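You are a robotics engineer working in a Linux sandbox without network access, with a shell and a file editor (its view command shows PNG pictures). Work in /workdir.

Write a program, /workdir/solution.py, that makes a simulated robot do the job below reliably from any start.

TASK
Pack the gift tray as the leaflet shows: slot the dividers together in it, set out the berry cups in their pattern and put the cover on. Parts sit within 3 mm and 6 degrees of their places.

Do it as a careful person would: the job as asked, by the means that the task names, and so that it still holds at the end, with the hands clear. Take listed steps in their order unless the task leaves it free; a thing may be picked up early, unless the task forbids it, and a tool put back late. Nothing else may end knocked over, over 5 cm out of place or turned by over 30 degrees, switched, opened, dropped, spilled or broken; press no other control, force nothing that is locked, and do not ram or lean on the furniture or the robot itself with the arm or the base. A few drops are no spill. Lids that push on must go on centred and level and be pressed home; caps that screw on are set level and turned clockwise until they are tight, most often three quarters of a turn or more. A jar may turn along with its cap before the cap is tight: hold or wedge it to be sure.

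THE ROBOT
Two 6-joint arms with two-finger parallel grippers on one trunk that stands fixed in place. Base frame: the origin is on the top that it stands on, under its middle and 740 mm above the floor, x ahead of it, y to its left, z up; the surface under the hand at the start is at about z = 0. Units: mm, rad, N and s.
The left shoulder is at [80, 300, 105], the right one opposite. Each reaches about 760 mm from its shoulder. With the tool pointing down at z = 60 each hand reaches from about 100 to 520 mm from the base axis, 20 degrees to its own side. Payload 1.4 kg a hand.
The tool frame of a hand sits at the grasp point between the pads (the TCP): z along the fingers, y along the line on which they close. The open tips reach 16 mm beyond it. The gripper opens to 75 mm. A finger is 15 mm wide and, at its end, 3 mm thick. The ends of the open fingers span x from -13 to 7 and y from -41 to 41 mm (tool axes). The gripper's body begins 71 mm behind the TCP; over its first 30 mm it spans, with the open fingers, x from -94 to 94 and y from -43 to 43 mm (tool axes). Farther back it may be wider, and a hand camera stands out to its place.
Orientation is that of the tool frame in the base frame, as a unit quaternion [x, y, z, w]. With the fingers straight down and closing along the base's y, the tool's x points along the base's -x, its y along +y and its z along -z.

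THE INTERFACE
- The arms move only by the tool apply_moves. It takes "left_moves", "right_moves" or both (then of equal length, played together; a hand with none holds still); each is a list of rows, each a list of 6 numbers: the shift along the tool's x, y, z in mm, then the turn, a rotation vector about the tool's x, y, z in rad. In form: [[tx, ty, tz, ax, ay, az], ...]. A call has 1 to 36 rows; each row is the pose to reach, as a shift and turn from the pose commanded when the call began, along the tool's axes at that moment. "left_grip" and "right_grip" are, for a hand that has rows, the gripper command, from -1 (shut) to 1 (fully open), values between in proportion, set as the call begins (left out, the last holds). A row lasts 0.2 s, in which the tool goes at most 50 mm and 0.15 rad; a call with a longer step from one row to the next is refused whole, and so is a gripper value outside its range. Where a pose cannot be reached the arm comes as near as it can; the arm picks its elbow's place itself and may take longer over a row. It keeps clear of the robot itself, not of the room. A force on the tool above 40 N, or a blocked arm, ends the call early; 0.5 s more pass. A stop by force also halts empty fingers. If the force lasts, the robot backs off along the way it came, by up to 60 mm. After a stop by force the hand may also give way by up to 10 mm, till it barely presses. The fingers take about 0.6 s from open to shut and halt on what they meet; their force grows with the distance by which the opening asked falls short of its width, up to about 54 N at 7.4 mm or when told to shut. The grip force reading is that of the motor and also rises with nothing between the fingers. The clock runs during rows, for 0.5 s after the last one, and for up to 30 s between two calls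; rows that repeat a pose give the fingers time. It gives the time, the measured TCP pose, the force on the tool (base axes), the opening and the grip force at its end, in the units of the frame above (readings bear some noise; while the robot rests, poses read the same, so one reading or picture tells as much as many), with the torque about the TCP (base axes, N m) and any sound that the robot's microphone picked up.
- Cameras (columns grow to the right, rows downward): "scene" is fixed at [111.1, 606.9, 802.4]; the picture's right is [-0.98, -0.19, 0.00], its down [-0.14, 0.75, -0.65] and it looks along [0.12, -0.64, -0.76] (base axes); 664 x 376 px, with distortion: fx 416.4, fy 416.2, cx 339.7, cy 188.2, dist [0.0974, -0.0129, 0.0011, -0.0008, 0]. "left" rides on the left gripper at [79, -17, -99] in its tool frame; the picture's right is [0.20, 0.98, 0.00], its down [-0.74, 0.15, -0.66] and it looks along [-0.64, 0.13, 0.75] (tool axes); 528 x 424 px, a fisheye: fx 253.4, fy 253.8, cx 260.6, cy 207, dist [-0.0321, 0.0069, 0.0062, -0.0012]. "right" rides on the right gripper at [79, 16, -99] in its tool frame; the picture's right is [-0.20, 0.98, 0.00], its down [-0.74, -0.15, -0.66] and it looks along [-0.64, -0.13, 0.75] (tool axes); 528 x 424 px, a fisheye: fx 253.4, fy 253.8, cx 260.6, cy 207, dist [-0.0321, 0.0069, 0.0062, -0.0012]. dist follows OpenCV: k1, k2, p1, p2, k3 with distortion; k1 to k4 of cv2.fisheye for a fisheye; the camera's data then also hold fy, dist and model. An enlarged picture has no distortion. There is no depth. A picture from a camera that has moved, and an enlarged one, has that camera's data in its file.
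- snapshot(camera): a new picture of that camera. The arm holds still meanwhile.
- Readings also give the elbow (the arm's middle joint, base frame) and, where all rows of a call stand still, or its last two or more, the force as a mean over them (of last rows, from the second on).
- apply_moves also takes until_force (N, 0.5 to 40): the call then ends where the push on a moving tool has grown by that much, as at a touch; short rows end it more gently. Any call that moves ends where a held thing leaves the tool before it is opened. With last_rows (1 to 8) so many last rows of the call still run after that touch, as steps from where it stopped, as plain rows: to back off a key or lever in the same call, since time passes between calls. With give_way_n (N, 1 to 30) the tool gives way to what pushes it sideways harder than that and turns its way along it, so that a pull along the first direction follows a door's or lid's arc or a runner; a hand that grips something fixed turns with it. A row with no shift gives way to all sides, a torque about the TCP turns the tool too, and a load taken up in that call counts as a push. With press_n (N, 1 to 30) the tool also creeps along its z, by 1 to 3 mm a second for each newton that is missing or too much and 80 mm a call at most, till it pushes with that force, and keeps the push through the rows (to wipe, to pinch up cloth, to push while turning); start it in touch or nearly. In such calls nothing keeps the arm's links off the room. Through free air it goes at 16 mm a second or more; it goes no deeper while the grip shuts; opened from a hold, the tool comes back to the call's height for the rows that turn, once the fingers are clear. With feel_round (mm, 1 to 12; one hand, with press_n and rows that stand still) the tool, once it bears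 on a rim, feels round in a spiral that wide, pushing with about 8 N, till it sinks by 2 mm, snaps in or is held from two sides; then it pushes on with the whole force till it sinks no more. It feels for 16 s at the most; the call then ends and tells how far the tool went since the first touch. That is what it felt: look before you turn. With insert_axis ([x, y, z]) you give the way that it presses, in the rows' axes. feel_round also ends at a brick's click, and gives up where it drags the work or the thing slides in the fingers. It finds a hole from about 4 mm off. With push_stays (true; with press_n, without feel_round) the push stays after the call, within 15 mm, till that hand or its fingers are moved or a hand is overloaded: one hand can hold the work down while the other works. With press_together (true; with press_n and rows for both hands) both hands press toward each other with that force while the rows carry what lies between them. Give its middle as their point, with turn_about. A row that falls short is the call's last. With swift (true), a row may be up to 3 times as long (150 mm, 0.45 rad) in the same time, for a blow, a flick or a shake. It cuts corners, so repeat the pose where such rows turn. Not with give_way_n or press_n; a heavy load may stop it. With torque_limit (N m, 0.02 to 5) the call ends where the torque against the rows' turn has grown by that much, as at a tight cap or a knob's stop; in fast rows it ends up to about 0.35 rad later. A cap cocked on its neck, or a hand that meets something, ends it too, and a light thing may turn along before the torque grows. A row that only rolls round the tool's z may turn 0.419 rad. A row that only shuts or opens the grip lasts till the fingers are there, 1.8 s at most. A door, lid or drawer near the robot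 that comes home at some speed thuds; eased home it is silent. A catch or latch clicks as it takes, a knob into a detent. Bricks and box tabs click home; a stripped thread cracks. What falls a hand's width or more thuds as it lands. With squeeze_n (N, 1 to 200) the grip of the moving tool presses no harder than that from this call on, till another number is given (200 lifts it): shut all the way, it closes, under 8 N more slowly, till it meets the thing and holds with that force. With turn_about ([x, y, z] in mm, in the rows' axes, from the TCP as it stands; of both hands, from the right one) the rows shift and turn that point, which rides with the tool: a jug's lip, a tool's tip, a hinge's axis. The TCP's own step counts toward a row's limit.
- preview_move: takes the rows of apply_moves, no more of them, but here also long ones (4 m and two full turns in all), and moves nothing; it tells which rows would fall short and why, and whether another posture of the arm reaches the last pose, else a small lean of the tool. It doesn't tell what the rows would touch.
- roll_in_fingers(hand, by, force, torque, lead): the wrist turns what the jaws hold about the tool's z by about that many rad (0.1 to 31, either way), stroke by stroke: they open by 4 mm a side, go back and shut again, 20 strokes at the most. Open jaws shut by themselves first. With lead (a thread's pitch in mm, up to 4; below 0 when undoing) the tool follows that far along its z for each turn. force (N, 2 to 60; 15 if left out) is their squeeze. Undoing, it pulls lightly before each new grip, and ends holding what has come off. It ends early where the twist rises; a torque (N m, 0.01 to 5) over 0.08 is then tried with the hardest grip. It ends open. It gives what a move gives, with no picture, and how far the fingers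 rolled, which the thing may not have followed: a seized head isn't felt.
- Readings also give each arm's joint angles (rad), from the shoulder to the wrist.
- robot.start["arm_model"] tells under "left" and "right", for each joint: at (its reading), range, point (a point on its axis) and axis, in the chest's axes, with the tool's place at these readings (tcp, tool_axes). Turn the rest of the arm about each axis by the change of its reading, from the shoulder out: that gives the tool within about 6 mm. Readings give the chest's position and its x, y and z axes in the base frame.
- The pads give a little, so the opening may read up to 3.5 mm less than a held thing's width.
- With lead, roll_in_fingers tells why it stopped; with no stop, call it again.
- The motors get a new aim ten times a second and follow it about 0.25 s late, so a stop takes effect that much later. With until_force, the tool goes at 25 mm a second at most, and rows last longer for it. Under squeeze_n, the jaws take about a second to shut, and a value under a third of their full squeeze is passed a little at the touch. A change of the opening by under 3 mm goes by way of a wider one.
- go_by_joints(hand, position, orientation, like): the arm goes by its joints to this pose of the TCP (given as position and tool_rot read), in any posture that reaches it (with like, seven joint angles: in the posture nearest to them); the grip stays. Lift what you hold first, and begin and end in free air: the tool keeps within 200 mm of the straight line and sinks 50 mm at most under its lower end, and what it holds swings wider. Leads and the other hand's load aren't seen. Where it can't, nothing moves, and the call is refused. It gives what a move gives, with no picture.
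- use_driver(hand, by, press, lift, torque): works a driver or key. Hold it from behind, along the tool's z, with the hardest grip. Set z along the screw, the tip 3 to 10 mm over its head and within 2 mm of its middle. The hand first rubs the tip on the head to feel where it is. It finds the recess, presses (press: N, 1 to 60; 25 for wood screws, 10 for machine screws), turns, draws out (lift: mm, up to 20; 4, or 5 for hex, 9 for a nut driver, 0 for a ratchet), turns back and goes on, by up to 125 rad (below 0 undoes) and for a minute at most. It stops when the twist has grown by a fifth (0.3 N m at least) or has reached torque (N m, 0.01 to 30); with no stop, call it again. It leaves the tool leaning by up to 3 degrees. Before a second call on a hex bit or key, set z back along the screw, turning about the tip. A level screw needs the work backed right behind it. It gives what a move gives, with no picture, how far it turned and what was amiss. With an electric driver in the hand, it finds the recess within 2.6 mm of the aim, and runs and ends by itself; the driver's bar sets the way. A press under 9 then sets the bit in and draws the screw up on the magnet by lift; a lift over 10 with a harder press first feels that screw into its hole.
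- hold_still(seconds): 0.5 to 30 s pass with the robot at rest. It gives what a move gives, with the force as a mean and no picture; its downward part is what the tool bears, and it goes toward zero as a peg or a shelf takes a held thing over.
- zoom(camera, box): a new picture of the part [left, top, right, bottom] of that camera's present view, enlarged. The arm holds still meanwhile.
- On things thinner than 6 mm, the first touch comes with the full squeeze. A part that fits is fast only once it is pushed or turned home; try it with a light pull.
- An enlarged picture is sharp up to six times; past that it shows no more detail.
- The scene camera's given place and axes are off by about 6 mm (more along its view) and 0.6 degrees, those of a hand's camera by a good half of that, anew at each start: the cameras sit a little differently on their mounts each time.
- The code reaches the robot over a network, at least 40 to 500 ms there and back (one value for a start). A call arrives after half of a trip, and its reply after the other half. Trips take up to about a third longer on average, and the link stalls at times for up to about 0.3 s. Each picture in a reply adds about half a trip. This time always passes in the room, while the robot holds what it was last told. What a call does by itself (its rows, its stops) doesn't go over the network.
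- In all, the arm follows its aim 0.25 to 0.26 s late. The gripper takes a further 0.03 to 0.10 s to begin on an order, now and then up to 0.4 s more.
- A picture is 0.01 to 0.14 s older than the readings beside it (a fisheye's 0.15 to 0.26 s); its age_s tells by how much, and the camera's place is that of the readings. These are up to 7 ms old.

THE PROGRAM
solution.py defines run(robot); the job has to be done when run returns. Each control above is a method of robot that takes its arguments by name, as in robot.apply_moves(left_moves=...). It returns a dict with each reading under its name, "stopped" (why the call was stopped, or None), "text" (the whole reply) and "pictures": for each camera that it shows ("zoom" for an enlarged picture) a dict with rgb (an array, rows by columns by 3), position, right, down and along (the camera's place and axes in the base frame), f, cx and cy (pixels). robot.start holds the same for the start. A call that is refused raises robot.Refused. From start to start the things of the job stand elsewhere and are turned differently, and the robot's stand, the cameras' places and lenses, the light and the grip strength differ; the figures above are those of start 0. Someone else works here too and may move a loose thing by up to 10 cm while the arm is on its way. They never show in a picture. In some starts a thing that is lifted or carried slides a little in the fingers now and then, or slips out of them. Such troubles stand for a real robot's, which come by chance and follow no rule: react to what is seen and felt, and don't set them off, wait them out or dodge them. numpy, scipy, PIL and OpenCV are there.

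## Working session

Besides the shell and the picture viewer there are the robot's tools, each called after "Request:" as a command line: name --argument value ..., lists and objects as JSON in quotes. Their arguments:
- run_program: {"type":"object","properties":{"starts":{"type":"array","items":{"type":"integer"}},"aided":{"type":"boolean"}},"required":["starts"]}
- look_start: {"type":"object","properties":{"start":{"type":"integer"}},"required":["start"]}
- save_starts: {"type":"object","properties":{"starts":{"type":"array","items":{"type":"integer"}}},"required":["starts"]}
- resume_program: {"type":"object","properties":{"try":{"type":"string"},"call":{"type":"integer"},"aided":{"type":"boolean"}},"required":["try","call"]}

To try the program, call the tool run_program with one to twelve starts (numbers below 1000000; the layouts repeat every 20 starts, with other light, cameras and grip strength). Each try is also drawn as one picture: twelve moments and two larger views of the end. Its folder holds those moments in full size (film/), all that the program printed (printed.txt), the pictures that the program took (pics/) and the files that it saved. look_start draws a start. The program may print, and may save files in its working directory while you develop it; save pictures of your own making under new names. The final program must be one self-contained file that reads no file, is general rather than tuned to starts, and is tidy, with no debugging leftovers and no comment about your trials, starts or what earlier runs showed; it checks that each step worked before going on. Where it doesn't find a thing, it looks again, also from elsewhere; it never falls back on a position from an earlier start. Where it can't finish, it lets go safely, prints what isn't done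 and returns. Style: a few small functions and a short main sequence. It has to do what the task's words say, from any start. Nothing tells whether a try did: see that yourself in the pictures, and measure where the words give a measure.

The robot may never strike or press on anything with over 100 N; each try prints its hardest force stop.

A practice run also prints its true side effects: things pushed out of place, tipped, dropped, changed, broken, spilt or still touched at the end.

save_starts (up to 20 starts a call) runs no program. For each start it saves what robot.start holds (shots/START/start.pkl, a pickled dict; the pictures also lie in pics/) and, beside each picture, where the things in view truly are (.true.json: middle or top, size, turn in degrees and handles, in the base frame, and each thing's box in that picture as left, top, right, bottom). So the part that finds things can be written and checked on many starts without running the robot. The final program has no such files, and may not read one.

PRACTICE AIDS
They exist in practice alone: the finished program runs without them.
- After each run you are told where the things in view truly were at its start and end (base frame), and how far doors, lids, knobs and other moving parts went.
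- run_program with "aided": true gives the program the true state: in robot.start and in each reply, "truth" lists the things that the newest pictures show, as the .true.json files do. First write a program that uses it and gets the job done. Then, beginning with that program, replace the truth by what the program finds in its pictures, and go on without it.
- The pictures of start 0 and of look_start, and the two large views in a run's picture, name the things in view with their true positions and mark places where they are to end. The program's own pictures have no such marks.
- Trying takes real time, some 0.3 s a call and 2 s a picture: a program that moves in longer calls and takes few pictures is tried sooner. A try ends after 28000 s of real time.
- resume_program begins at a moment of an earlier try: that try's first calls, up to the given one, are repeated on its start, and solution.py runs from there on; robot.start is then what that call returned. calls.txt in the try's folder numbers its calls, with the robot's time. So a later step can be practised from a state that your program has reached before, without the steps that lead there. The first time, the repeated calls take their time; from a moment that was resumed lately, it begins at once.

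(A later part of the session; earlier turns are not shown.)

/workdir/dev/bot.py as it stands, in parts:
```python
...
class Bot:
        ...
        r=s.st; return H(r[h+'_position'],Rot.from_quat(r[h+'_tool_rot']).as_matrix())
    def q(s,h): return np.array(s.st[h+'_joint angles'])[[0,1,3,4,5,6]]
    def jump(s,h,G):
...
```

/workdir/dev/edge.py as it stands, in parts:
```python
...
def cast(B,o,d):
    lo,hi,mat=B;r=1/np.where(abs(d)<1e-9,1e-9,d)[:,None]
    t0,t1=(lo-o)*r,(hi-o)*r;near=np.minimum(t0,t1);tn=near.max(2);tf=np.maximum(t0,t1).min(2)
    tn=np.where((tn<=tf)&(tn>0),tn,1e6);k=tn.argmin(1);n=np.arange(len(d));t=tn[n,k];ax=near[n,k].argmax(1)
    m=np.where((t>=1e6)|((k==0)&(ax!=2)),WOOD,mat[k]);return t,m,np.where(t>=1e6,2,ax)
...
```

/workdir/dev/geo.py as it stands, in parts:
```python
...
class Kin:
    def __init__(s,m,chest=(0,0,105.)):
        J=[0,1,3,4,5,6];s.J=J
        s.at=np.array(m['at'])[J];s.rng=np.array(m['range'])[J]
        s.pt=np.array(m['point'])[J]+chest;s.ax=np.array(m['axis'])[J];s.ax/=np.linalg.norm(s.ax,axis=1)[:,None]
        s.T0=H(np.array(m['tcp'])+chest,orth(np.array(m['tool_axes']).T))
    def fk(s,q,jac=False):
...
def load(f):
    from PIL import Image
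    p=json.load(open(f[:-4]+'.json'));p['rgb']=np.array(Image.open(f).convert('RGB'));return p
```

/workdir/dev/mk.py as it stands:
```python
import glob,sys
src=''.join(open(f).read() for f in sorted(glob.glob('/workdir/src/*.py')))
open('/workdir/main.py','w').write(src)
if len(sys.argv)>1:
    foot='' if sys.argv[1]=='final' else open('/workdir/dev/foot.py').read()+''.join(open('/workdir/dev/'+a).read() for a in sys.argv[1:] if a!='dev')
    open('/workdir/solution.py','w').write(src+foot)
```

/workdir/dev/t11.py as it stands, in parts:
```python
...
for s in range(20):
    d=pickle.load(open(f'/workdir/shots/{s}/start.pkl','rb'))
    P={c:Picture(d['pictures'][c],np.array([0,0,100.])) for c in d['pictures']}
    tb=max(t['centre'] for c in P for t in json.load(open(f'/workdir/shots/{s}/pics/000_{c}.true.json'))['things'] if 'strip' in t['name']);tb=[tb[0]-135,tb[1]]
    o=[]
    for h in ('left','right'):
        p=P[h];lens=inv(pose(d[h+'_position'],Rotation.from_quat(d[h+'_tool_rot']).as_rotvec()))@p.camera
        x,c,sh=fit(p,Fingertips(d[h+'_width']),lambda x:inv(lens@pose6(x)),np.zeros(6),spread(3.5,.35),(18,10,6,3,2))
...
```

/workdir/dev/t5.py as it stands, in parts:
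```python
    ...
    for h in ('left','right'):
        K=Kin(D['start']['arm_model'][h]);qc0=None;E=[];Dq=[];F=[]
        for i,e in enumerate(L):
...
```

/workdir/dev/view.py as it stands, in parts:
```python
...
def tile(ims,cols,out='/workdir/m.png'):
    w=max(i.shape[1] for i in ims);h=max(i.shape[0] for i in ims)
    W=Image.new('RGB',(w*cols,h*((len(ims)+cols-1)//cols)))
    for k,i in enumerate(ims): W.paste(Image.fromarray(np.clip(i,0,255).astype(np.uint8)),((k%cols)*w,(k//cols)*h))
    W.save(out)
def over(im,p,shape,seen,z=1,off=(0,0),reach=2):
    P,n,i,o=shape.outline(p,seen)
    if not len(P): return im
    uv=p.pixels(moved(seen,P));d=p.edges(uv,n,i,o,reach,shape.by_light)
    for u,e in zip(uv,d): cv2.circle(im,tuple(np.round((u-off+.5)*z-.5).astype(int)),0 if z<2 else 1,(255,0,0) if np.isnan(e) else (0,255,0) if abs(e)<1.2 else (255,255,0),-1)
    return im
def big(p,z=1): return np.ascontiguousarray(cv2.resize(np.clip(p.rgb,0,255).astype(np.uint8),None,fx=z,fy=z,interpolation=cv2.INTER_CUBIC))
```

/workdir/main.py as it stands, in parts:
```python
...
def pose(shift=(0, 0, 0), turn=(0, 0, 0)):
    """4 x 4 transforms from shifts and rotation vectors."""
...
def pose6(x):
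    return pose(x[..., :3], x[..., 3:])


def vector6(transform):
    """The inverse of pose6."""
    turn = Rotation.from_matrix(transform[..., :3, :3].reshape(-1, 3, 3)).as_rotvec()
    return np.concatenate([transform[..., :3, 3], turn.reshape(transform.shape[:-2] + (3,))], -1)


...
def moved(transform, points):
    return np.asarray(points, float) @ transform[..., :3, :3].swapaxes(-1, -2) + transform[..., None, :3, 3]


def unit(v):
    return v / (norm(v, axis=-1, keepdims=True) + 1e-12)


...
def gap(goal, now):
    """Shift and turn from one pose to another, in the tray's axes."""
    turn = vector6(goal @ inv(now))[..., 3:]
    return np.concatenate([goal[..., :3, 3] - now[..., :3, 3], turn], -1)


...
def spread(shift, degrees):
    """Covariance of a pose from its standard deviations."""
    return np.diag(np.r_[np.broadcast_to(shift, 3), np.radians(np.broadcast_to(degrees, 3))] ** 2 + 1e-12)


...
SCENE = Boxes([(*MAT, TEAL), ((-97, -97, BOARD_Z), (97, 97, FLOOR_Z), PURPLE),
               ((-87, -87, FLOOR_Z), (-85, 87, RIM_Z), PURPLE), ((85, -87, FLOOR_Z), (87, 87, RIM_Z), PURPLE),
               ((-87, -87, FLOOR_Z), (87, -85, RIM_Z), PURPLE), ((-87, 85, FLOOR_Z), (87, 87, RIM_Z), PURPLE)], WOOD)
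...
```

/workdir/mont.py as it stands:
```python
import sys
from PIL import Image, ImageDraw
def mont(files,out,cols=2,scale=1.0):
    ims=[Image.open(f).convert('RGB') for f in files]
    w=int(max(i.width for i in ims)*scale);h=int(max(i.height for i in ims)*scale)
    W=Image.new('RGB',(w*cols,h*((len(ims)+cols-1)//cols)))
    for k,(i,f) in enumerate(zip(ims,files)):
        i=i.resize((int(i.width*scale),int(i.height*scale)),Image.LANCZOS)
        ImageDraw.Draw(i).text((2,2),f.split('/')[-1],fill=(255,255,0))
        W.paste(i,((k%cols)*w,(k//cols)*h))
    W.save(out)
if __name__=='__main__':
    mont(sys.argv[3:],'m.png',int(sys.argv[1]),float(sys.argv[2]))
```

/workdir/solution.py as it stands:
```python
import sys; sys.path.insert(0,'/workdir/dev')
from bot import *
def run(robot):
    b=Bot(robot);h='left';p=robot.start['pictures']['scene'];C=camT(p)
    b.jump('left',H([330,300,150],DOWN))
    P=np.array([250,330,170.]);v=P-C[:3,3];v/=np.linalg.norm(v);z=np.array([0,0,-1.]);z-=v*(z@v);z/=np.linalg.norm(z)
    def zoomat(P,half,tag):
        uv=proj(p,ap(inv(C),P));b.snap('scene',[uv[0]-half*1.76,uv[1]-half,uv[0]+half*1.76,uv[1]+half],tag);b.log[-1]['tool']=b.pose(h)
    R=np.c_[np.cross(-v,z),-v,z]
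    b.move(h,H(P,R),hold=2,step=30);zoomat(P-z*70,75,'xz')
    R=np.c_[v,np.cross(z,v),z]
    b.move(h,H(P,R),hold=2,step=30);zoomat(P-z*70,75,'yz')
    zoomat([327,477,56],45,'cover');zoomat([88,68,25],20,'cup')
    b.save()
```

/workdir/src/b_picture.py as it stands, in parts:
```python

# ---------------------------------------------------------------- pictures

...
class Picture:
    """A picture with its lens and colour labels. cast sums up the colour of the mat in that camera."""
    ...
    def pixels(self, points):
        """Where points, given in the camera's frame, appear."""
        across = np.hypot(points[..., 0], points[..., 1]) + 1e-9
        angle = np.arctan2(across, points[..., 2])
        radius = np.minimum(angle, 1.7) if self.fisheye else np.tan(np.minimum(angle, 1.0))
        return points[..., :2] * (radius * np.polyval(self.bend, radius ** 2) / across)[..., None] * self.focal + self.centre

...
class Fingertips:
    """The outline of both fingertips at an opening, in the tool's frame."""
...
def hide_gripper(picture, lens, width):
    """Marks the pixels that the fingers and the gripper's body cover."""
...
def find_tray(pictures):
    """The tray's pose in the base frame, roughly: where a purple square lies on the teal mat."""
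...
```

View /workdir/m.png

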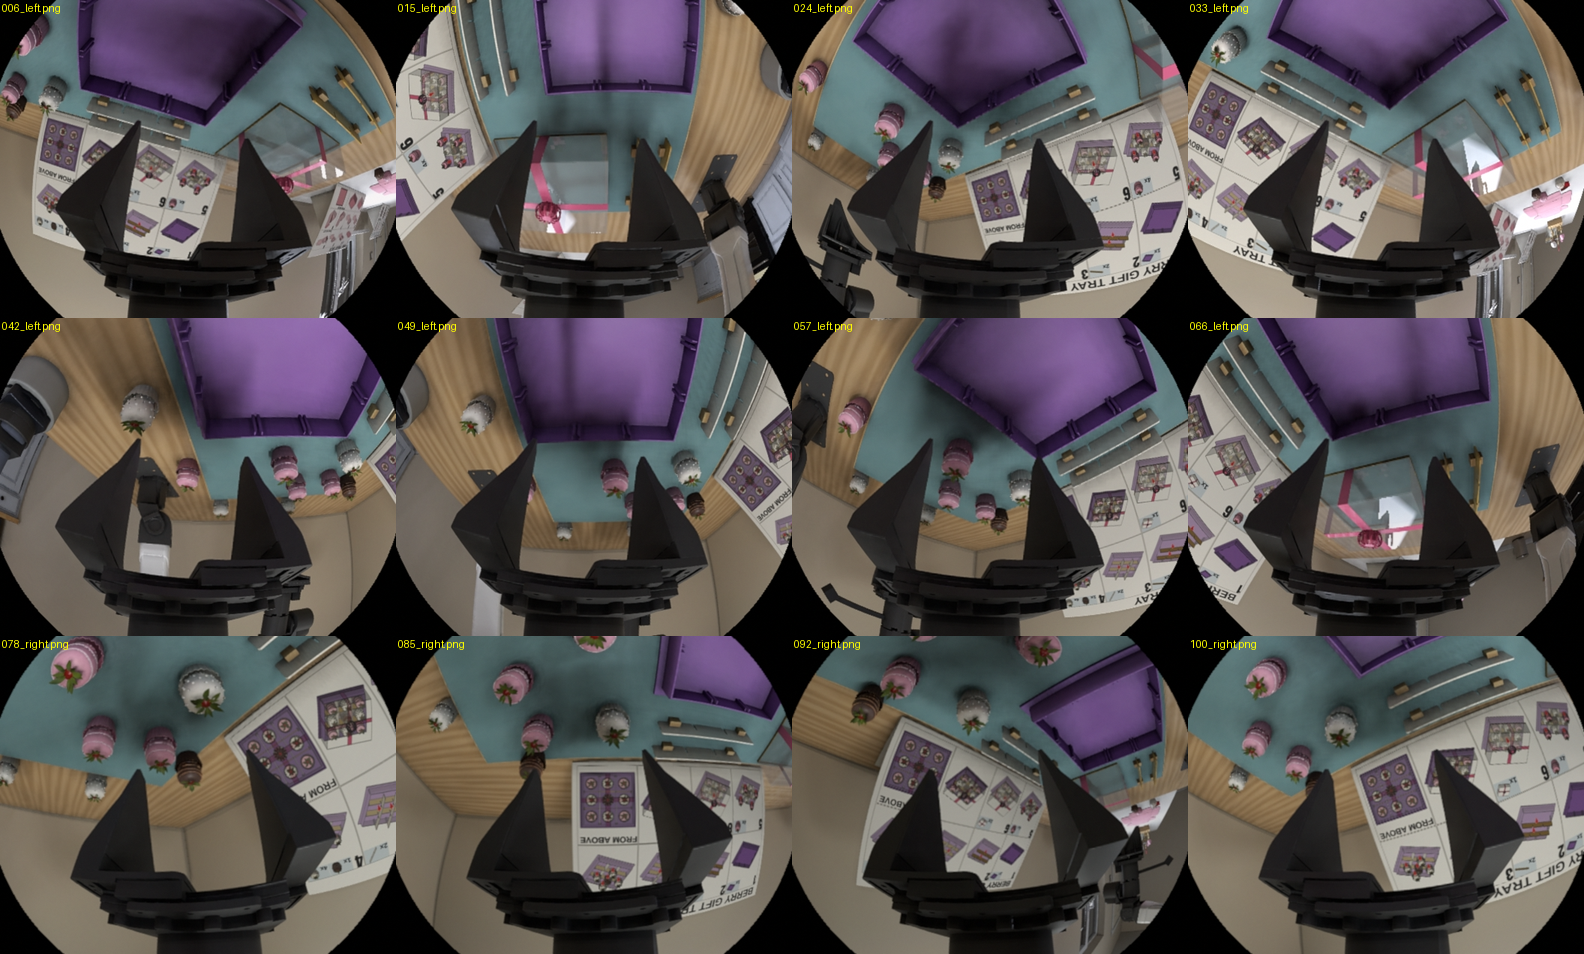

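```bash
cd /workdir/dev; python mk.py; cat > t12.py <<'E'
from view import *
ims=[]
for s in range(20):
    d=pickle.load(open(f'/workdir/shots/{s}/start.pkl','rb'))
    P={c:Picture(d['pictures'][c],np.array([0,0,100.])) for c in d['pictures']}
    tb=max(t['centre'] for c in P for t in json.load(open(f'/workdir/shots/{s}/pics/000_{c}.true.json'))['things'] if 'strip' in t['name']);tb=[tb[0]-185,tb[1]]
    u,v=np.meshgrid(np.linspace(-20,-280,200),np.linspace(230,-40,200))
    X=np.stack([tb[0]+235+v*np.sin(.47),tb[1]+u,v*np.cos(.47)],-1)
    for c in ('right','scene'):
        p=P[c];uv=p.pixels(moved(inv(p.camera),X.reshape(-1,3))).reshape(200,200,2).astype(np.float32)
        im=cv2.remap(d['pictures'][c]['rgb'],uv,None,cv2.INTER_CUBIC);cv2.putText(im,str(s),(2,14),0,.5,(255,255,0));ims.append(im)
tile(ims,8)
E
python t12.py; python -c "
import json;d=json.load(open('/workdir/shots/2/pics/000_scene.true.json'));print(d.keys());[print(t) for t in d['things'][:4]]"
```

```text
dict_keys(['time_s', 'things'])
{'name': 'divider strip', 'centre': [215.0, 335.0, 26.0], 'size': [168.0, 2.0, 28.0], 'yaw': -90.0, 'tilt': 0, 'foot_top_z': [12.0, 40.0], 'box': [268, 136, 307, 179]}
{'name': 'divider strip', 'centre': [260.0, 335.0, 26.0], 'size': [168.0, 2.0, 28.0], 'yaw': -90.0, 'tilt': 0, 'foot_top_z': [12.0, 40.0], 'box': [280, 124, 321, 170]}
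{'name': 'divider strip', 'centre': [430.0, 80.0, 26.0], 'size': [168.0, 2.0, 28.0], 'yaw': -90.0, 'tilt': 0, 'foot_top_z': [12.0, 40.0], 'box': [396, 150, 448, 199]}
{'name': 'divider strip', 'centre': [475.0, 80.0, 26.0], 'size': [168.0, 2.0, 28.0], 'yaw': -90.0, 'tilt': 0, 'foot_top_z': [12.0, 40.0], 'box': [409, 142, 461, 190]}
```

View /workdir/m.png

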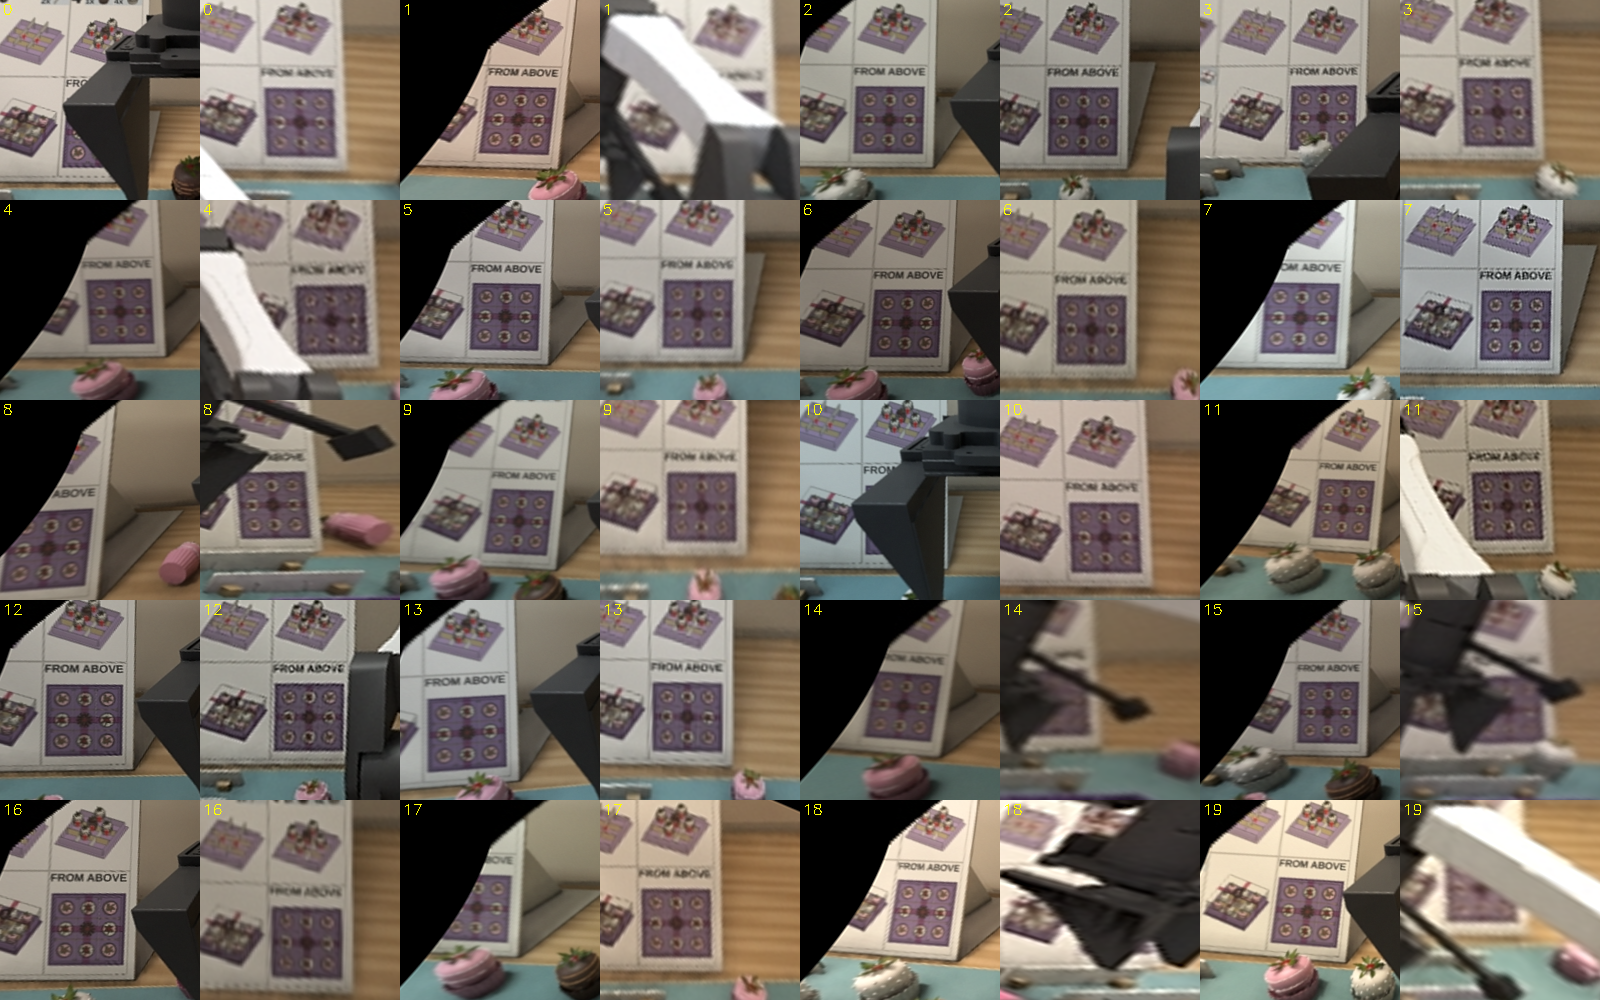

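```bash
cd /workdir; ls runs/00[2-6]*/pics/*zoom*.png runs/008*/pics/*zoom*.png runs/009*/pics/*zoom*.png; python mont.py 6 0.45 $(ls runs/00[2-6]*/pics/*zoom*.png runs/008*/pics/*zoom*.png | head -30)
```

```text
runs/003_start2/pics/001_zoom.png
runs/004_start2/pics/001_zoom.png
runs/004_start2/pics/002_zoom.png
runs/004_start2/pics/003_zoom.png
runs/004_start2/pics/004_zoom.png
runs/004_start2/pics/005_zoom.png
runs/004_start2/pics/006_zoom.png
runs/004_start2/pics/007_zoom.png
runs/004_start2/pics/008_zoom.png
runs/004_start2/pics/009_zoom.png
runs/004_start2/pics/011_zoom.png
runs/004_start2/pics/012_zoom.png
runs/005_start2/pics/011_zoom.png
runs/006_start2/pics/007_zoom.png
runs/006_start2/pics/008_zoom.png
runs/006_start2/pics/009_zoom.png
runs/006_start2/pics/013_zoom.png
runs/006_start2/pics/014_zoom.png
runs/006_start2/pics/018_zoom.png
runs/006_start2/pics/019_zoom.png
runs/006_start2/pics/025_zoom.png
runs/006_start2/pics/026_zoom.png
runs/006_start2/pics/031_zoom.png
runs/006_start2/pics/034_zoom.png
runs/009_start2/pics/008_zoom.png
runs/009_start2/pics/012_zoom.png
runs/009_start2/pics/016_zoom.png
runs/009_start2/pics/024_zoom.png
runs/009_start2/pics/028_zoom.png
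runs/009_start2/pics/033_zoom.png
runs/009_start2/pics/036_zoom.png
runs/009_start2/pics/040_zoom.pngls: cannot access 'runs/008*/pics/*zoom*.png': No such file or directory
ls: cannot access 'runs/008*/pics/*zoom*.png': No such file or directory
```

View /workdir/m.png

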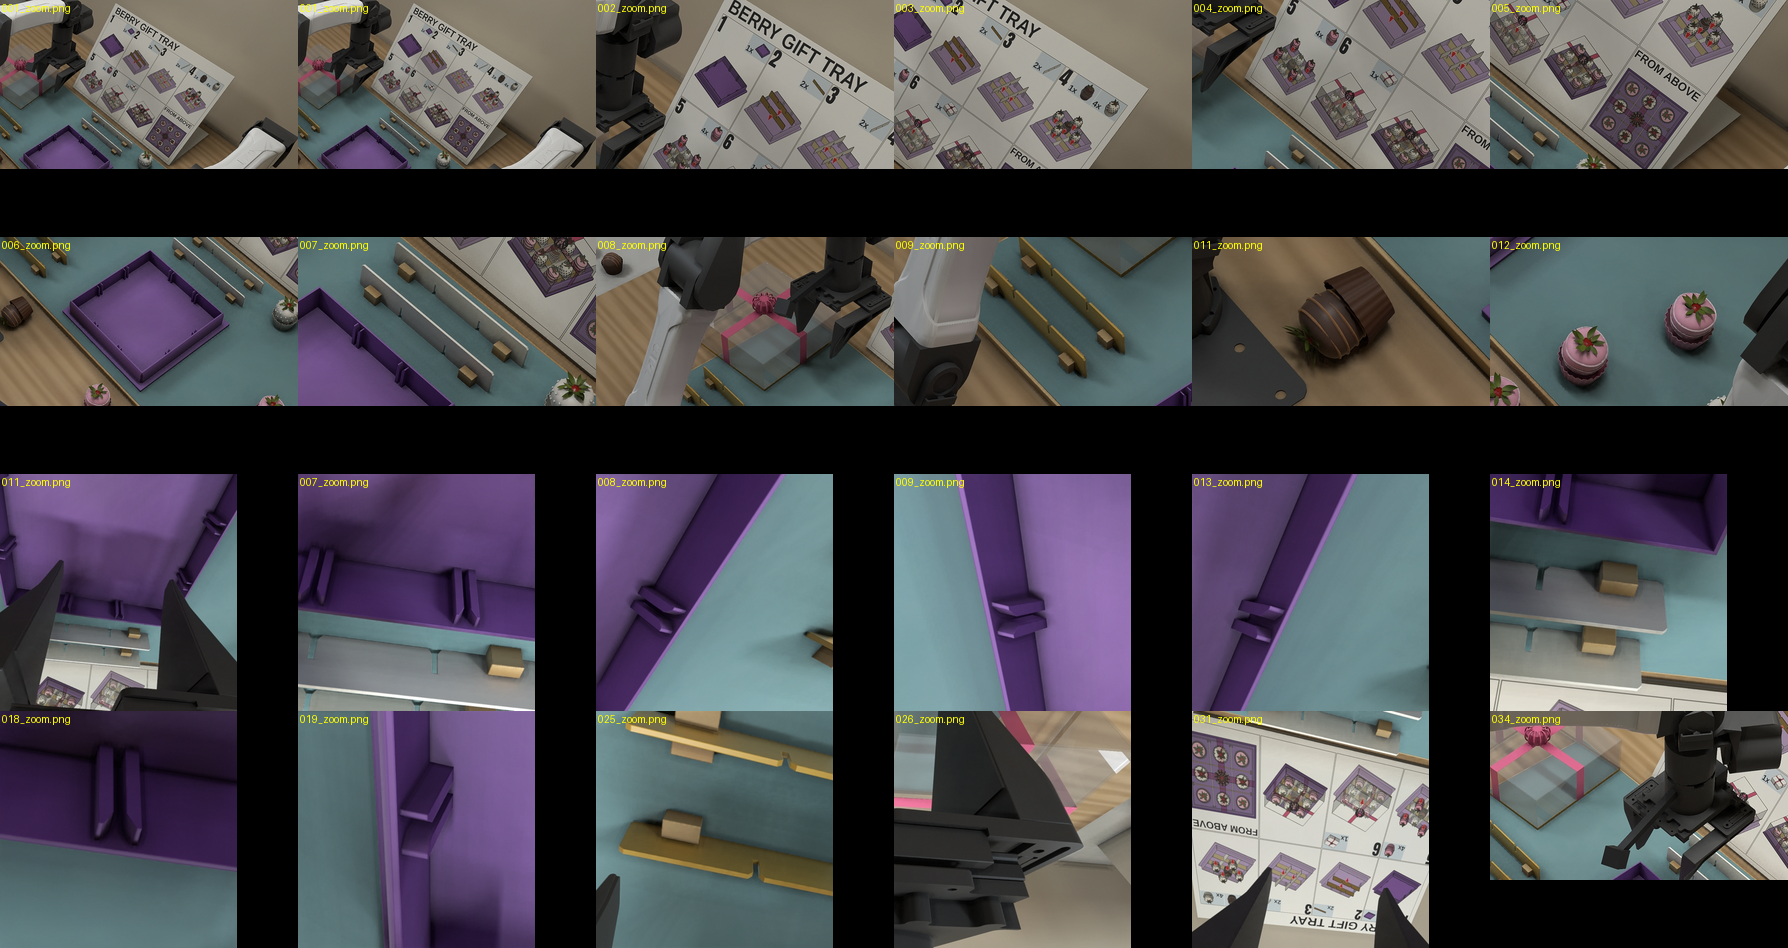

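```bash
cd /workdir/dev; cat > t13.py <<'E'
from view import *
im=np.array(Image.open('/workdir/runs/004_start2/pics/005_zoom.png').convert('RGB'))
f=im.astype(float);m=((f[...,2]-f[...,1])>12).astype(np.uint8)
m=cv2.morphologyEx(m,cv2.MORPH_CLOSE,np.ones((5,5)))
cs,_=cv2.findContours(m,cv2.RETR_EXTERNAL,cv2.CHAIN_APPROX_NONE);c=max(cs,key=cv2.contourArea)
q=cv2.approxPolyDP(cv2.convexHull(c),8,True)[:,0].astype(np.float32);print(q)
c=c[:,0].astype(np.float32);L=[]
for a,b in zip(q,np.roll(q,-1,0)):
    d=unit(b-a);n=d[::-1]*(1,-1);t=(c-a)@d;k=(abs((c-a)@n)<4)&(t>10)&(t<norm(b-a)-10);vx,vy,x,y=cv2.fitLine(c[k],cv2.DIST_HUBER,0,.01,.01)[:,0];L.append(np.cross([x,y,1],[x+vx,y+vy,1]))
q=np.array([np.cross(a,b)[:2]/np.cross(a,b)[2] for a,b in zip(L,np.roll(L,-1,0))],np.float32)
Hm=cv2.getPerspectiveTransform(q,np.float32([[-97,-97],[97,-97],[97,97],[-97,97]])*4+420)
o=cv2.warpPerspective(im,Hm,(840,840),flags=cv2.INTER_CUBIC);o=np.clip(o*1.8,0,255).astype(np.uint8)
for i in (-1,0,1):
    for j in (-1,0,1): cv2.circle(o,(420+i*56*4,420+j*56*4),82,(0,255,0),1)
for k in (-85,-28,28,85):
    cv2.line(o,(420+4*k,30),(420+4*k,110),(0,255,0),1);cv2.line(o,(30,420+4*k),(110,420+4*k),(0,255,0),1)
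tile([o],1)
E
python t13.py
```

```text
[[308. 153.]
 [439. 250.]
 [349. 376.]
 [223. 280.]]
```

View /workdir/m.png

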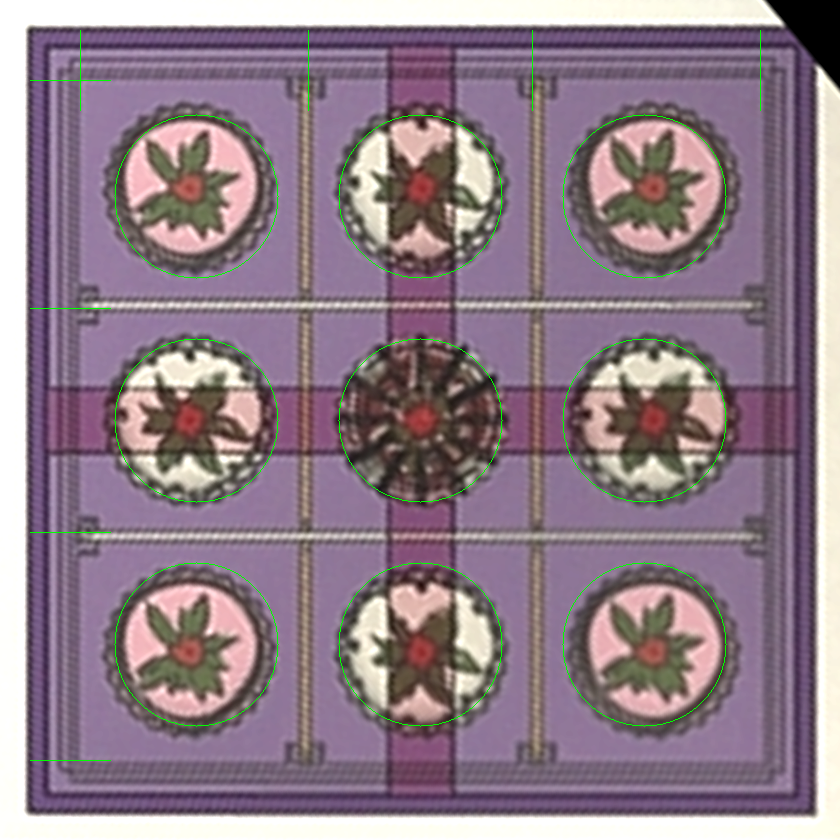

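```bash
cd /workdir
cat > src/c_arm.py <<'E'


# ---------------------------------------------------------------- arms

JOINTS = [0, 1, 3, 4, 5, 6]
FRICTION = np.array([5, 12, 10, 8, 7, 8]) / 1000
STAND, OFFSET, SAG, PLAY, LOCAL, TOOL = (slice(k, k + 6) for k in range(0, 36, 6))
DOUBT = np.concatenate([(25, 25, 3, 0.01, 0.01, 0.06), [0.05] * 6, [0.02] * 6, [0.002] * 6, [0.002] * 6, [1.5] * 3, [0.005] * 3])


class Arm:
    """One arm: its corrected kinematics, its camera and its moves."""

    def __init__(self, robot, side, stand):
        self.robot, self.side, self.stand = robot, side, stand
        model = {key: np.array(value, float) for key, value in robot.start["arm_model"][side].items()}
        chest = robot.start["chest position"]
        self.zero, self.limits = model["at"][JOINTS], model["range"][JOINTS].T + [[0.04], [-0.04]]
        self.axes, self.pivots = unit(model["axis"][JOINTS]), model["point"][JOINTS] + chest
        self.twists = np.zeros((6, 4, 4))
        self.twists[:, :3, :3], self.twists[:, :3, 3] = np.cross(np.eye(3), self.axes[:, None]), np.cross(self.pivots, self.axes)
        self.end = pose(model["tcp"] + chest, Rotation.from_matrix(model["tool_axes"].T).as_rotvec())
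        self.errors, self.cov = np.zeros(36), np.diag(DOUBT ** 2)
        self.lag = np.array([-FRICTION, FRICTION])
        self.joints, self.slack, self.aim, self.load = self.zero, np.zeros(6), None, None
        self.note(robot.start)
        self.cast = np.array([0, 0, 100.0])
        picture = Picture(robot.start["pictures"][side], self.cast)
        self.lens = inv(self.reading) @ picture.camera
        self.find_fingertips(picture, spread(3.5, 0.35), (18, 10, 6, 3, 2))

    def find_fingertips(self, picture, cov, reaches):
        """Corrects the camera's place on the gripper."""
        x, _, share = fit(picture, Fingertips(self.width), lambda x: inv(self.lens @ pose6(x)), np.zeros(6), cov, reaches)
        if share > 0.6:
            self.lens = self.lens @ pose6(x)

    def chain(self, joints):
        """The tool, the joints' axes and their pivots in the base frame, as the readings have it."""
        turns = (joints - self.zero)[..., None, None]
        steps = np.eye(4) + np.sin(turns) * self.twists + (1 - np.cos(turns)) * (self.twists @ self.twists)
        links = np.stack(list(itertools.accumulate(np.moveaxis(steps, -3, 0), np.matmul)), -3)
        axes, pivots = (np.einsum("...kij,kj->...ki", links[..., :3, :3], v) for v in (self.axes, self.pivots))
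        return links[..., 5, :, :] @ self.end, axes, pivots + links[..., :3, 3]

    def truly(self, joints, errors=None):
        """The same in the tray's frame, as they truly lie."""
        errors = self.errors if errors is None else errors
        tool, axes, pivots = self.chain(joints)
        lever = (tool[..., :3, 3] - 110 * tool[..., :3, 2])[..., None, :] - pivots
        weight = np.cross(axes, lever)[..., 2] / 300
        tool, axes, pivots = self.chain(joints + errors[..., OFFSET] + errors[..., LOCAL]
                                        + errors[..., SAG] * weight + errors[..., PLAY] * self.slack)
        stand = pose6(errors[..., STAND]) @ self.stand
        return stand @ tool @ pose6(errors[..., TOOL]), axes @ stand[..., :3, :3].swapaxes(-1, -2), moved(stand, pivots)

    @property
    def tool(self):
        return self.truly(self.joints)[0]

    def solve(self, goals, seed=None):
        """Postures that bring the tool to these poses, and how far each falls short. The turn gives way first."""
        if seed is None:
            x, y, _ = (moved(inv(self.stand), goals[:, :3, 3]) - self.pivots[0]).T
            seed = np.c_[np.arctan2(y, x) * self.axes[0, 2], np.tile((0.4, 1.2, 1.2, np.pi / 2, 0), (len(goals), 1))]
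        joints, weights = seed + np.zeros((len(goals), 6)), np.repeat([1, 60], 3)
        for _ in range(14):
            tool, axes, pivots = self.truly(joints)
            miss = gap(goals, tool) * weights
            if abs(miss).max() < 0.02:
                break
            slopes = np.concatenate([np.cross(axes, tool[:, None, :3, 3] - pivots), axes], -1) * weights
            for _ in range(2):
                step = np.linalg.solve(slopes @ slopes.swapaxes(1, 2) + 20 * np.eye(6), slopes @ miss[..., None])[..., 0]
                slopes[(joints <= self.limits[0]) & (step < 0) | (joints >= self.limits[1]) & (step > 0)] = 0
            joints = np.clip(joints + step / np.maximum(1, abs(step).max(1, keepdims=True) / 0.5), *self.limits)
        return joints, norm(miss, axis=1)

    def note(self, reply):
        """Takes in the readings of a reply."""
        joints = np.array(reply[self.side + "_joint angles"])[JOINTS]
        change, self.joints = joints - self.joints, joints
        self.slack = np.clip(self.slack + change / 0.003, -1, 1)
        keep = np.ones(36)
        keep[LOCAL] = np.exp(-abs(change) / 0.5 - 0.01)
        self.errors = self.errors * keep
        self.cov = self.cov * np.outer(keep, keep) + np.diag(DOUBT ** 2 * (1 - keep ** 2))
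        self.width = reply[self.side + "_width"]
        self.reading = pose(reply[self.side + "_position"], Rotation.from_quat(reply[self.side + "_tool_rot"]).as_rotvec())

    def look(self):
        """Takes a picture and corrects the arm's model by the tray and the board in it."""
        picture = Picture(self.robot.snapshot(camera=self.side)["pictures"][self.side], self.cast)
        hide_gripper(picture, self.lens, self.width)
        for reaches in ((6, 3, 2), (20, 12, 6, 3, 2), (60, 40, 20, 12, 6, 3, 2))[int(self.cov[0, 0] == DOUBT[0] ** 2) * 2:]:
            errors, cov, picture.share = fit(picture, SCENE, lambda x: inv(self.truly(self.joints, x)[0] @ self.lens),
                                             self.errors, self.cov, reaches)
            change = errors - self.errors
            if picture.share > 0.35 and change @ np.linalg.solve(self.cov, change) < 60:
                self.errors, self.cov = errors, cov
                break
        else:
            picture.share = 0
        picture.camera = self.tool @ self.lens
        return picture

    def play(self, postures, **options):
        """Commands these postures, one a row. Tells whether the call ran to its end."""
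        if self.aim is None:
            self.note(self.robot.go_by_joints(hand=self.side, position=self.reading[:3, 3].tolist(),
                                              orientation=Rotation.from_matrix(self.reading[:3, :3]).as_quat().tolist()))
        raise NotImplementedError
E
grep -n "out of reach\|short" runs/*/printed.txt | head; python - <<'E'
import pickle
d=pickle.load(open('/workdir/runs/007_start20/log.pkl','rb'))
m=[e for e in d['log'] if e['kind']=='move']
print(m[0]['text'][:900]);print('---');print(m[3]['text'][:1200])
print([e['text'][:500] for e in m if 'reach' in e['text']][:1])
E
```

```text
runs/005_start2/printed.txt:12:left hand out of reach, approached as far as the arm can: row 2 (row 2: joint 4 at its end (1 is at the shoulder); short by 18.0 mm and 0.0 rad)
runs/005_start2/printed.txt:63:{'stopped': None, 'text': 'left hand would fall short: row 2 (row 2: joint 4 at its end (1 is at the shoulder); short by 446.0 mm and 0.0 rad; no clear posture reaches the last pose from here)', 'left hand would fall short': 'row 2 (row 2: joint 4 at its end (1 is at the shoulder); short by 446.0 mm and 0.0 rad; no clear posture reaches the last pose from here)', 'pictures': {}}
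runs/009_start2/printed.txt:1:!! None ['left hand out of reach, approached as far as the arm can: row 5 (row 5: joint 4 at its end (1 is at the shoulder); short by 5.0 mm and 0.017 rad)']
runs/010_start8/printed.txt:1:!! None ['left hand out of reach, approached as far as the arm can: row 5 (row 5: joint 4 at its end (1 is at the shoulder); short by 16.0 mm and 0.105 rad)']
runs/010_start8/printed.txt:2:!! None ['left hand out of reach, approached as far as the arm can: row 12 (row 12: joint 4 at its end (1 is at the shoulder); short by 3.0 mm and 0.105 rad)']
time_s: 1.1
left_position: [304.5, 380.0, 151.1]
left_tool_rot: [-0.002, 1.0, 0.002, 0.006]
left_force: [2.5, -0.5, 1.2]
left_ft_torque: [0.01, -0.03, 0.04]
left_width: 75.0
left_gripper_force: 0.1
left_joint angles: [-0.271, 0.098, 0.0, 1.618, 1.415, 1.571, -0.267]
left_elbow: [102.5, 307.2, 368.5]
right_position: [396.8, -295.1, 126.3]
right_tool_rot: [0.001, 1.0, 0.003, -0.014]
right_force: [0.0, 0.5, 0.5]
right_ft_torque: [0.01, -0.02, 0.01]
right_width: 74.9
right_gripper_force: 0.0
right_joint angles: [0.009, 0.457, 0.0, 1.26, 1.452, 1.564, 0.012]
right_elbow: [195.1, -299.2, 341.3]
chest position: [0.0, -0.2, 104.8]
chest axes: [[1.0, 0.0, 0.0], [0.0, 1.0, 0.0], [0.0, 0.0, 1.0]]
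---
time_s: 9.0
left_position: [291.0, 23.7, 130.7]
left_tool_rot: [-0.108, 0.974, 0.025, 0.2]
left_force: [-0.6, 1.5, -1.8]
left_mean force: [-1.16, 1.88, -0.75]
left_ft_torque: [-0.01, 0.06, -0.03]
left_width: 75.0
left_gripper_force: 0.0
left_joint angles: [0.939, 0.253, 0.0, 1.506, 1.218, 1.943, 1.131]
left_elbow: [111.0, 228.9, 362.2]
right_position: [304.1, -381.0, 151.1]
right_tool_rot: [0.003, 1.0, -0.003, 0.005]
right_force: [1.2, -0.5, 0.6]
right_mean force: [0.54, -0.15, 0.38]
right_ft_torque: [-0.01, -0.04, 0.0]
right_width: 74.9
right_gripper_force: 0.0
right_joint angles: [-0.274, 0.096, 0.0, 1.62, 1.414, 1.573, -0.265]
right_elbow: [104.8, -309.8, 368.1]
left joints allow a turn about the tool's z of: [3.316, -0.873]
chest position: [0.0, -0.2, 104.8]
chest axes: [[1.0, 0.0, 0.0], [0.0, 1.0, 0.0], [0.0, 0.0, 1.0]]
[]
```

```bash
cd /workdir; python - <<'E'
s=open('src/c_arm.py').read()
s=s[:s.index('    def play(self')]+'''    def play(self, rows, **options):
        """Sends rows in calls of at most 36. Tells whether they all ran."""
        if self.aim is None:
            self.aim, here = self.joints, self.chain(self.joints)[0]
            self.robot.go_by_joints(hand=self.side, position=here[:3, 3].tolist(),
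                                    orientation=Rotation.from_matrix(here[:3, :3]).as_quat().tolist())
        aims = self.paced([self.aim, *rows], 48, 0.145)
        for first in range(0, len(aims), 36):
            batch = np.array(aims[first:first + 36])
            moves = vector6(inv(self.chain(self.aim)[0]) @ self.chain(batch)[0])
            reply = self.robot.apply_moves(**{self.side + "_moves": moves.tolist()}, **options)
            self.note(reply)
            self.aim = None if reply["stopped"] or "out of reach" in reply["text"] else batch[-1]
            if self.aim is None:
                return False
        return True

    def paced(self, postures, step, turn):
        """The way through these postures in rows of at most this step and turn."""
        rows = []
        for a, b in zip(postures, postures[1:]):
            tools = self.chain(np.linspace(a, b, 9))[0]
            strides = 8 * norm(gap(tools[1:], tools[:-1]).reshape(8, 2, 3), axis=2) / (step, turn)
            rows += list(np.linspace(a, b, int(strides.max()) + 2)[1:])
        return rows

    def follow(self, postures, step=35):
        """Moves through postures. The aim leads each joint by its friction, and lets that lead go at the end."""
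        start, reached, lead, rows = self.joints, self.joints, self.lag.mean(0), []
        for row in self.paced([start, *postures], step, 0.12):
            moving = abs(row - reached) > 0.0012
            lead = np.where(moving, np.where(row > reached, self.lag[1], self.lag[0]), lead)
            reached = np.where(moving, row, reached)
            rows.append(reached + lead)
        return self.play([*rows, rows[-1], reached + self.lag.mean(0)])

    def glide(self, goal, step=10):
        """Moves the tool along a straight line."""
        start = self.tool
        shift, turn = gap(goal, start).reshape(2, 3)
        shares = np.linspace(0, 1, int(max(norm(shift) / step, norm(turn) / 0.06)) + 2)[1:, None]
        line = pose(start[:3, 3] + shares * shift, shares * turn) @ pose(turn=vector6(start)[3:])
        return self.follow(self.solve(line, self.joints)[0])

    def off_by(self, goal, lever):
        """How far the tool is from a pose; turns count by this lever."""
        return norm(gap(goal, self.tool) * np.repeat([1, lever], 3))

    def settle(self, goal, within=1.0, lever=40, step=10):
        """Glides to a pose and trims till the tool is there."""
        for _ in range(5):
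            if self.off_by(goal, lever) < within or not self.glide(goal, step):
                break

    def grip(self, width, squeeze=200):
        rest = self.joints if self.aim is None else self.aim
        self.play([rest], **{self.side + "_grip": float(np.clip(width / 37.5 - 1, -1, 1)), "squeeze_n": squeeze})
'''
open('src/c_arm.py','w').write(s)
E
cat > dev/foot.py <<'E'


# ================= development logging
import pickle as _pickle, time as _time, traceback as _tb
np.set_printoptions(linewidth=200, precision=2, suppress=True)
LOG = []; _lines = open('log.txt', 'w'); _state = dict(n=0, t=0, t0=_time.time())
def say(*a):
    print('[%3d %5.0f %4.0f]' % (_state['n'], _state['t'], _time.time() - _state['t0']), *a, file=_lines, flush=True)
def v6(T): return vector6(T) * [1, 1, 1, 57.296, 57.296, 57.296]
class Spy:
    def __init__(s, r): s._r = r; s.start = r.start; s.Refused = r.Refused; s.truth = None
    def __getattr__(s, name):
        def call(**kw):
            _state['n'] += 1
            r = getattr(s._r, name)(**kw)
            _state['t'] = r.get('time_s', _state['t'])
            if r.get('truth'): s.truth = r['truth']
            LOG.append(dict(kind='call', n=_state['n'], name=name, kw=kw, r={k: v for k, v in r.items() if k not in ('pictures', 'text')}))
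            odd = [l for l in r['text'].split('\n') if 'reach' in l or 'sound' in l or 'heard' in l]
            if r['stopped'] or odd: say('!!', name, r['stopped'], odd)
            return r
        return call
_look = Arm.look
def _logged_look(s, *a, **k):
    before = s.tool; pre = dict(errors=s.errors.copy(), cov=s.cov.astype(np.float32))
    p = _look(s, *a, **k); p.n = _state['n']
    LOG.append(dict(kind='look', n=p.n, side=s.side, camera=p.camera, tool=s.tool, lens=s.lens, width=s.width, joints=s.joints, slack=s.slack, share=p.share,
                    stand=s.stand, cast=s.cast.copy(), truth=s.robot.truth, **pre))
    say('  look', s.side[0], 'share %.2f' % p.share, 'jump', gap(s.tool, before) * [1, 1, 1, 57.3, 57.3, 57.3], 'at', s.tool[:3, 3].round())
    return p
Arm.look = _logged_look
_run = globals().get('run')
def run(robot):
    try:
        globals().get('trial', _run)(Spy(robot))
    except Exception:
        say(_tb.format_exc()); print(_tb.format_exc()[-600:])
    _pickle.dump(dict(log=LOG, start={k: v for k, v in robot.start.items() if k != 'pictures'}), open('log.pkl', 'wb'))
E
cat > dev/t14.py <<'E'
from view import *
import time
class R: pass
for run,tray in (('007_start20',(290,-20)),('007_start12',(290,80))):
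    d=pickle.load(open(f'/workdir/runs/{run}/log.pkl','rb'));r=R();r.start=d['start']
    T=find_tray([Picture(p,np.array([0,0,100.])) for p in r.start['pictures'].values()]);print(run,vector6(T))
    A={h:Arm(r,h,inv(T)) for h in ('left','right')};ims=[]
    print(A['left'].chain(A['left'].joints)[0]-A['left'].reading)
    for e in d['log']:
        if e['h']=='scene':continue
        a=A[e['h']];q=e['q']
        a.note({a.side+'_joint angles':np.insert(q,2,0),a.side+'_width':e.get('w',75),a.side+'_position':e['T'][:3,3],a.side+'_tool_rot':Rotation.from_matrix(e['T'][:3,:3]).as_quat()})
        if e['kind']=='pic':
            r.snapshot=lambda camera:{'pictures':{camera:e['p']}}
            b=a.tool;t=time.time();p=a.look();print(a.side[0],'%.2f %.2fs'%(p.share,time.time()-t),gap(a.tool,b)*[1,1,1,57.3,57.3,57.3])
            ims.append(over(big(p),p,SCENE,inv(p.camera)))
    for a in A.values(): print(a.errors.reshape(6,6)[0],a.errors.reshape(6,6)[1:5]*57.3,a.errors[30:])
tile(ims[::5][:8],4)
E
cd dev; python mk.py; python t14.py | awk 'NR<22 || NR%4==0'
```

```text
007_start20 [294. -24.   0.   0.   0.   0.]
[[ 0.    0.   -0.   -0.31]
 [ 0.   -0.   -0.   -0.26]
 [ 0.   -0.    0.   -0.18]
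 [ 0.    0.    0.    0.  ]]
l 0.49 0.14s [-0.18 -7.93  2.05 -1.06 -1.09  0.51]
l 0.57 0.07s [ 1.44  1.53 -0.89 -0.31  0.03 -0.03]
l 0.55 0.07s [-0.54 -0.2  -0.04 -0.14  0.12 -0.03]
l 0.79 0.05s [ 2.64  1.74  1.4   0.03 -0.49 -0.25]
l 0.39 0.05s [-0.09 -0.13 -0.12  0.06  0.06  0.1 ]
l 0.37 0.04s [ 0.47  0.03  0.34 -0.01 -0.07  0.07]
l 0.66 0.05s [-1.26  1.06 -4.42  0.33 -0.07 -0.02]
l 0.66 0.04s [-0.24 -1.12  0.85 -0.18 -0.09 -0.12]
l 0.65 0.05s [ 0.22  0.09  0.59 -0.08 -0.03  0.08]
l 0.63 0.05s [ 0.37  0.34 -0.73  0.02  0.04  0.2 ]
l 0.65 0.06s [-0.41 -1.82  0.79 -0.27 -0.06  0.03]
l 0.64 0.06s [-0.41  0.49  0.11  0.13 -0.14 -0.02]
l 0.56 0.05s [ 0.46  0.33 -0.39  0.08 -0.1   0.09]
l 0.61 0.05s [-0.28 -0.06 -0.16  0.09  0.01 -0.02]
l 0.59 0.05s [-0.13  0.03 -0.24  0.05  0.03  0.05]
l 0.66 0.05s [ 0.19 -0.01 -0.12  0.03 -0.12  0.11]
l 0.57 0.05s [ 0.19  0.48  0.04  0.1  -0.01  0.07]
r 0.58 0.16s [-4.12  8.21  2.87  2.19 -2.16 -0.37]
r 0.61 0.04s [ 0.52 -0.5   0.42  0.11 -0.39 -0.17]
r 0.71 0.06s [ 0.18 -0.24 -0.65 -0.    0.08 -0.1 ]
r 0.69 0.06s [ 0.53 -1.69  0.16 -0.31 -0.   -0.01]
r 0.62 0.06s [-0.55 -0.02 -0.11 -0.04  0.05  0.05]
r 0.76 0.04s [-0.    0.34  0.03 -0.   -0.04  0.04]
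 [-0.14 -0.05 -0.02 -0.04 -0.05 -0.03]
 [-0.16  0.02 -0.01  0.03 -0.06 -0.01]
 [ 0.   -0.   -0.   -0.28]
l 0.53 0.06s [ 2.75 -0.98 -1.37 -0.54 -0.37 -0.06]
l 0.57 0.05s [ 0.15  0.08 -1.7   0.21 -0.09 -0.01]
l 0.64 0.05s [-1.5   0.88 -0.55  0.06  0.25 -0.05]
l 0.75 0.06s [ 1.46  0.1  -0.61  0.03 -0.02 -0.01]
l 0.67 0.05s [-0.89 -0.35 -0.16  0.03  0.08 -0.19]
l 0.65 0.06s [-0.54  0.44  0.43  0.02  0.03  0.01]
r 0.63 0.06s [ 0.81 -0.17 -0.21 -0.53 -0.05 -0.23]
r 0.65 0.06s [ 0.69 -1.03 -0.63 -0.17  0.11 -0.25]
r 0.65 0.06s [-0.08 -0.25 -0.38 -0.1   0.01 -0.  ]
r 0.69 0.05s [ 0.19 -0.68 -0.15 -0.19  0.03 -0.06]
r 0.65 0.06s [-0.37  0.16 -0.4  -0.04  0.12  0.08]
 [ 0.   -0.48  0.56 -0.59 -0.52  0.37]
 [ 0.   -0.07 -0.09 -1.22 -0.32 -0.1 ]
```

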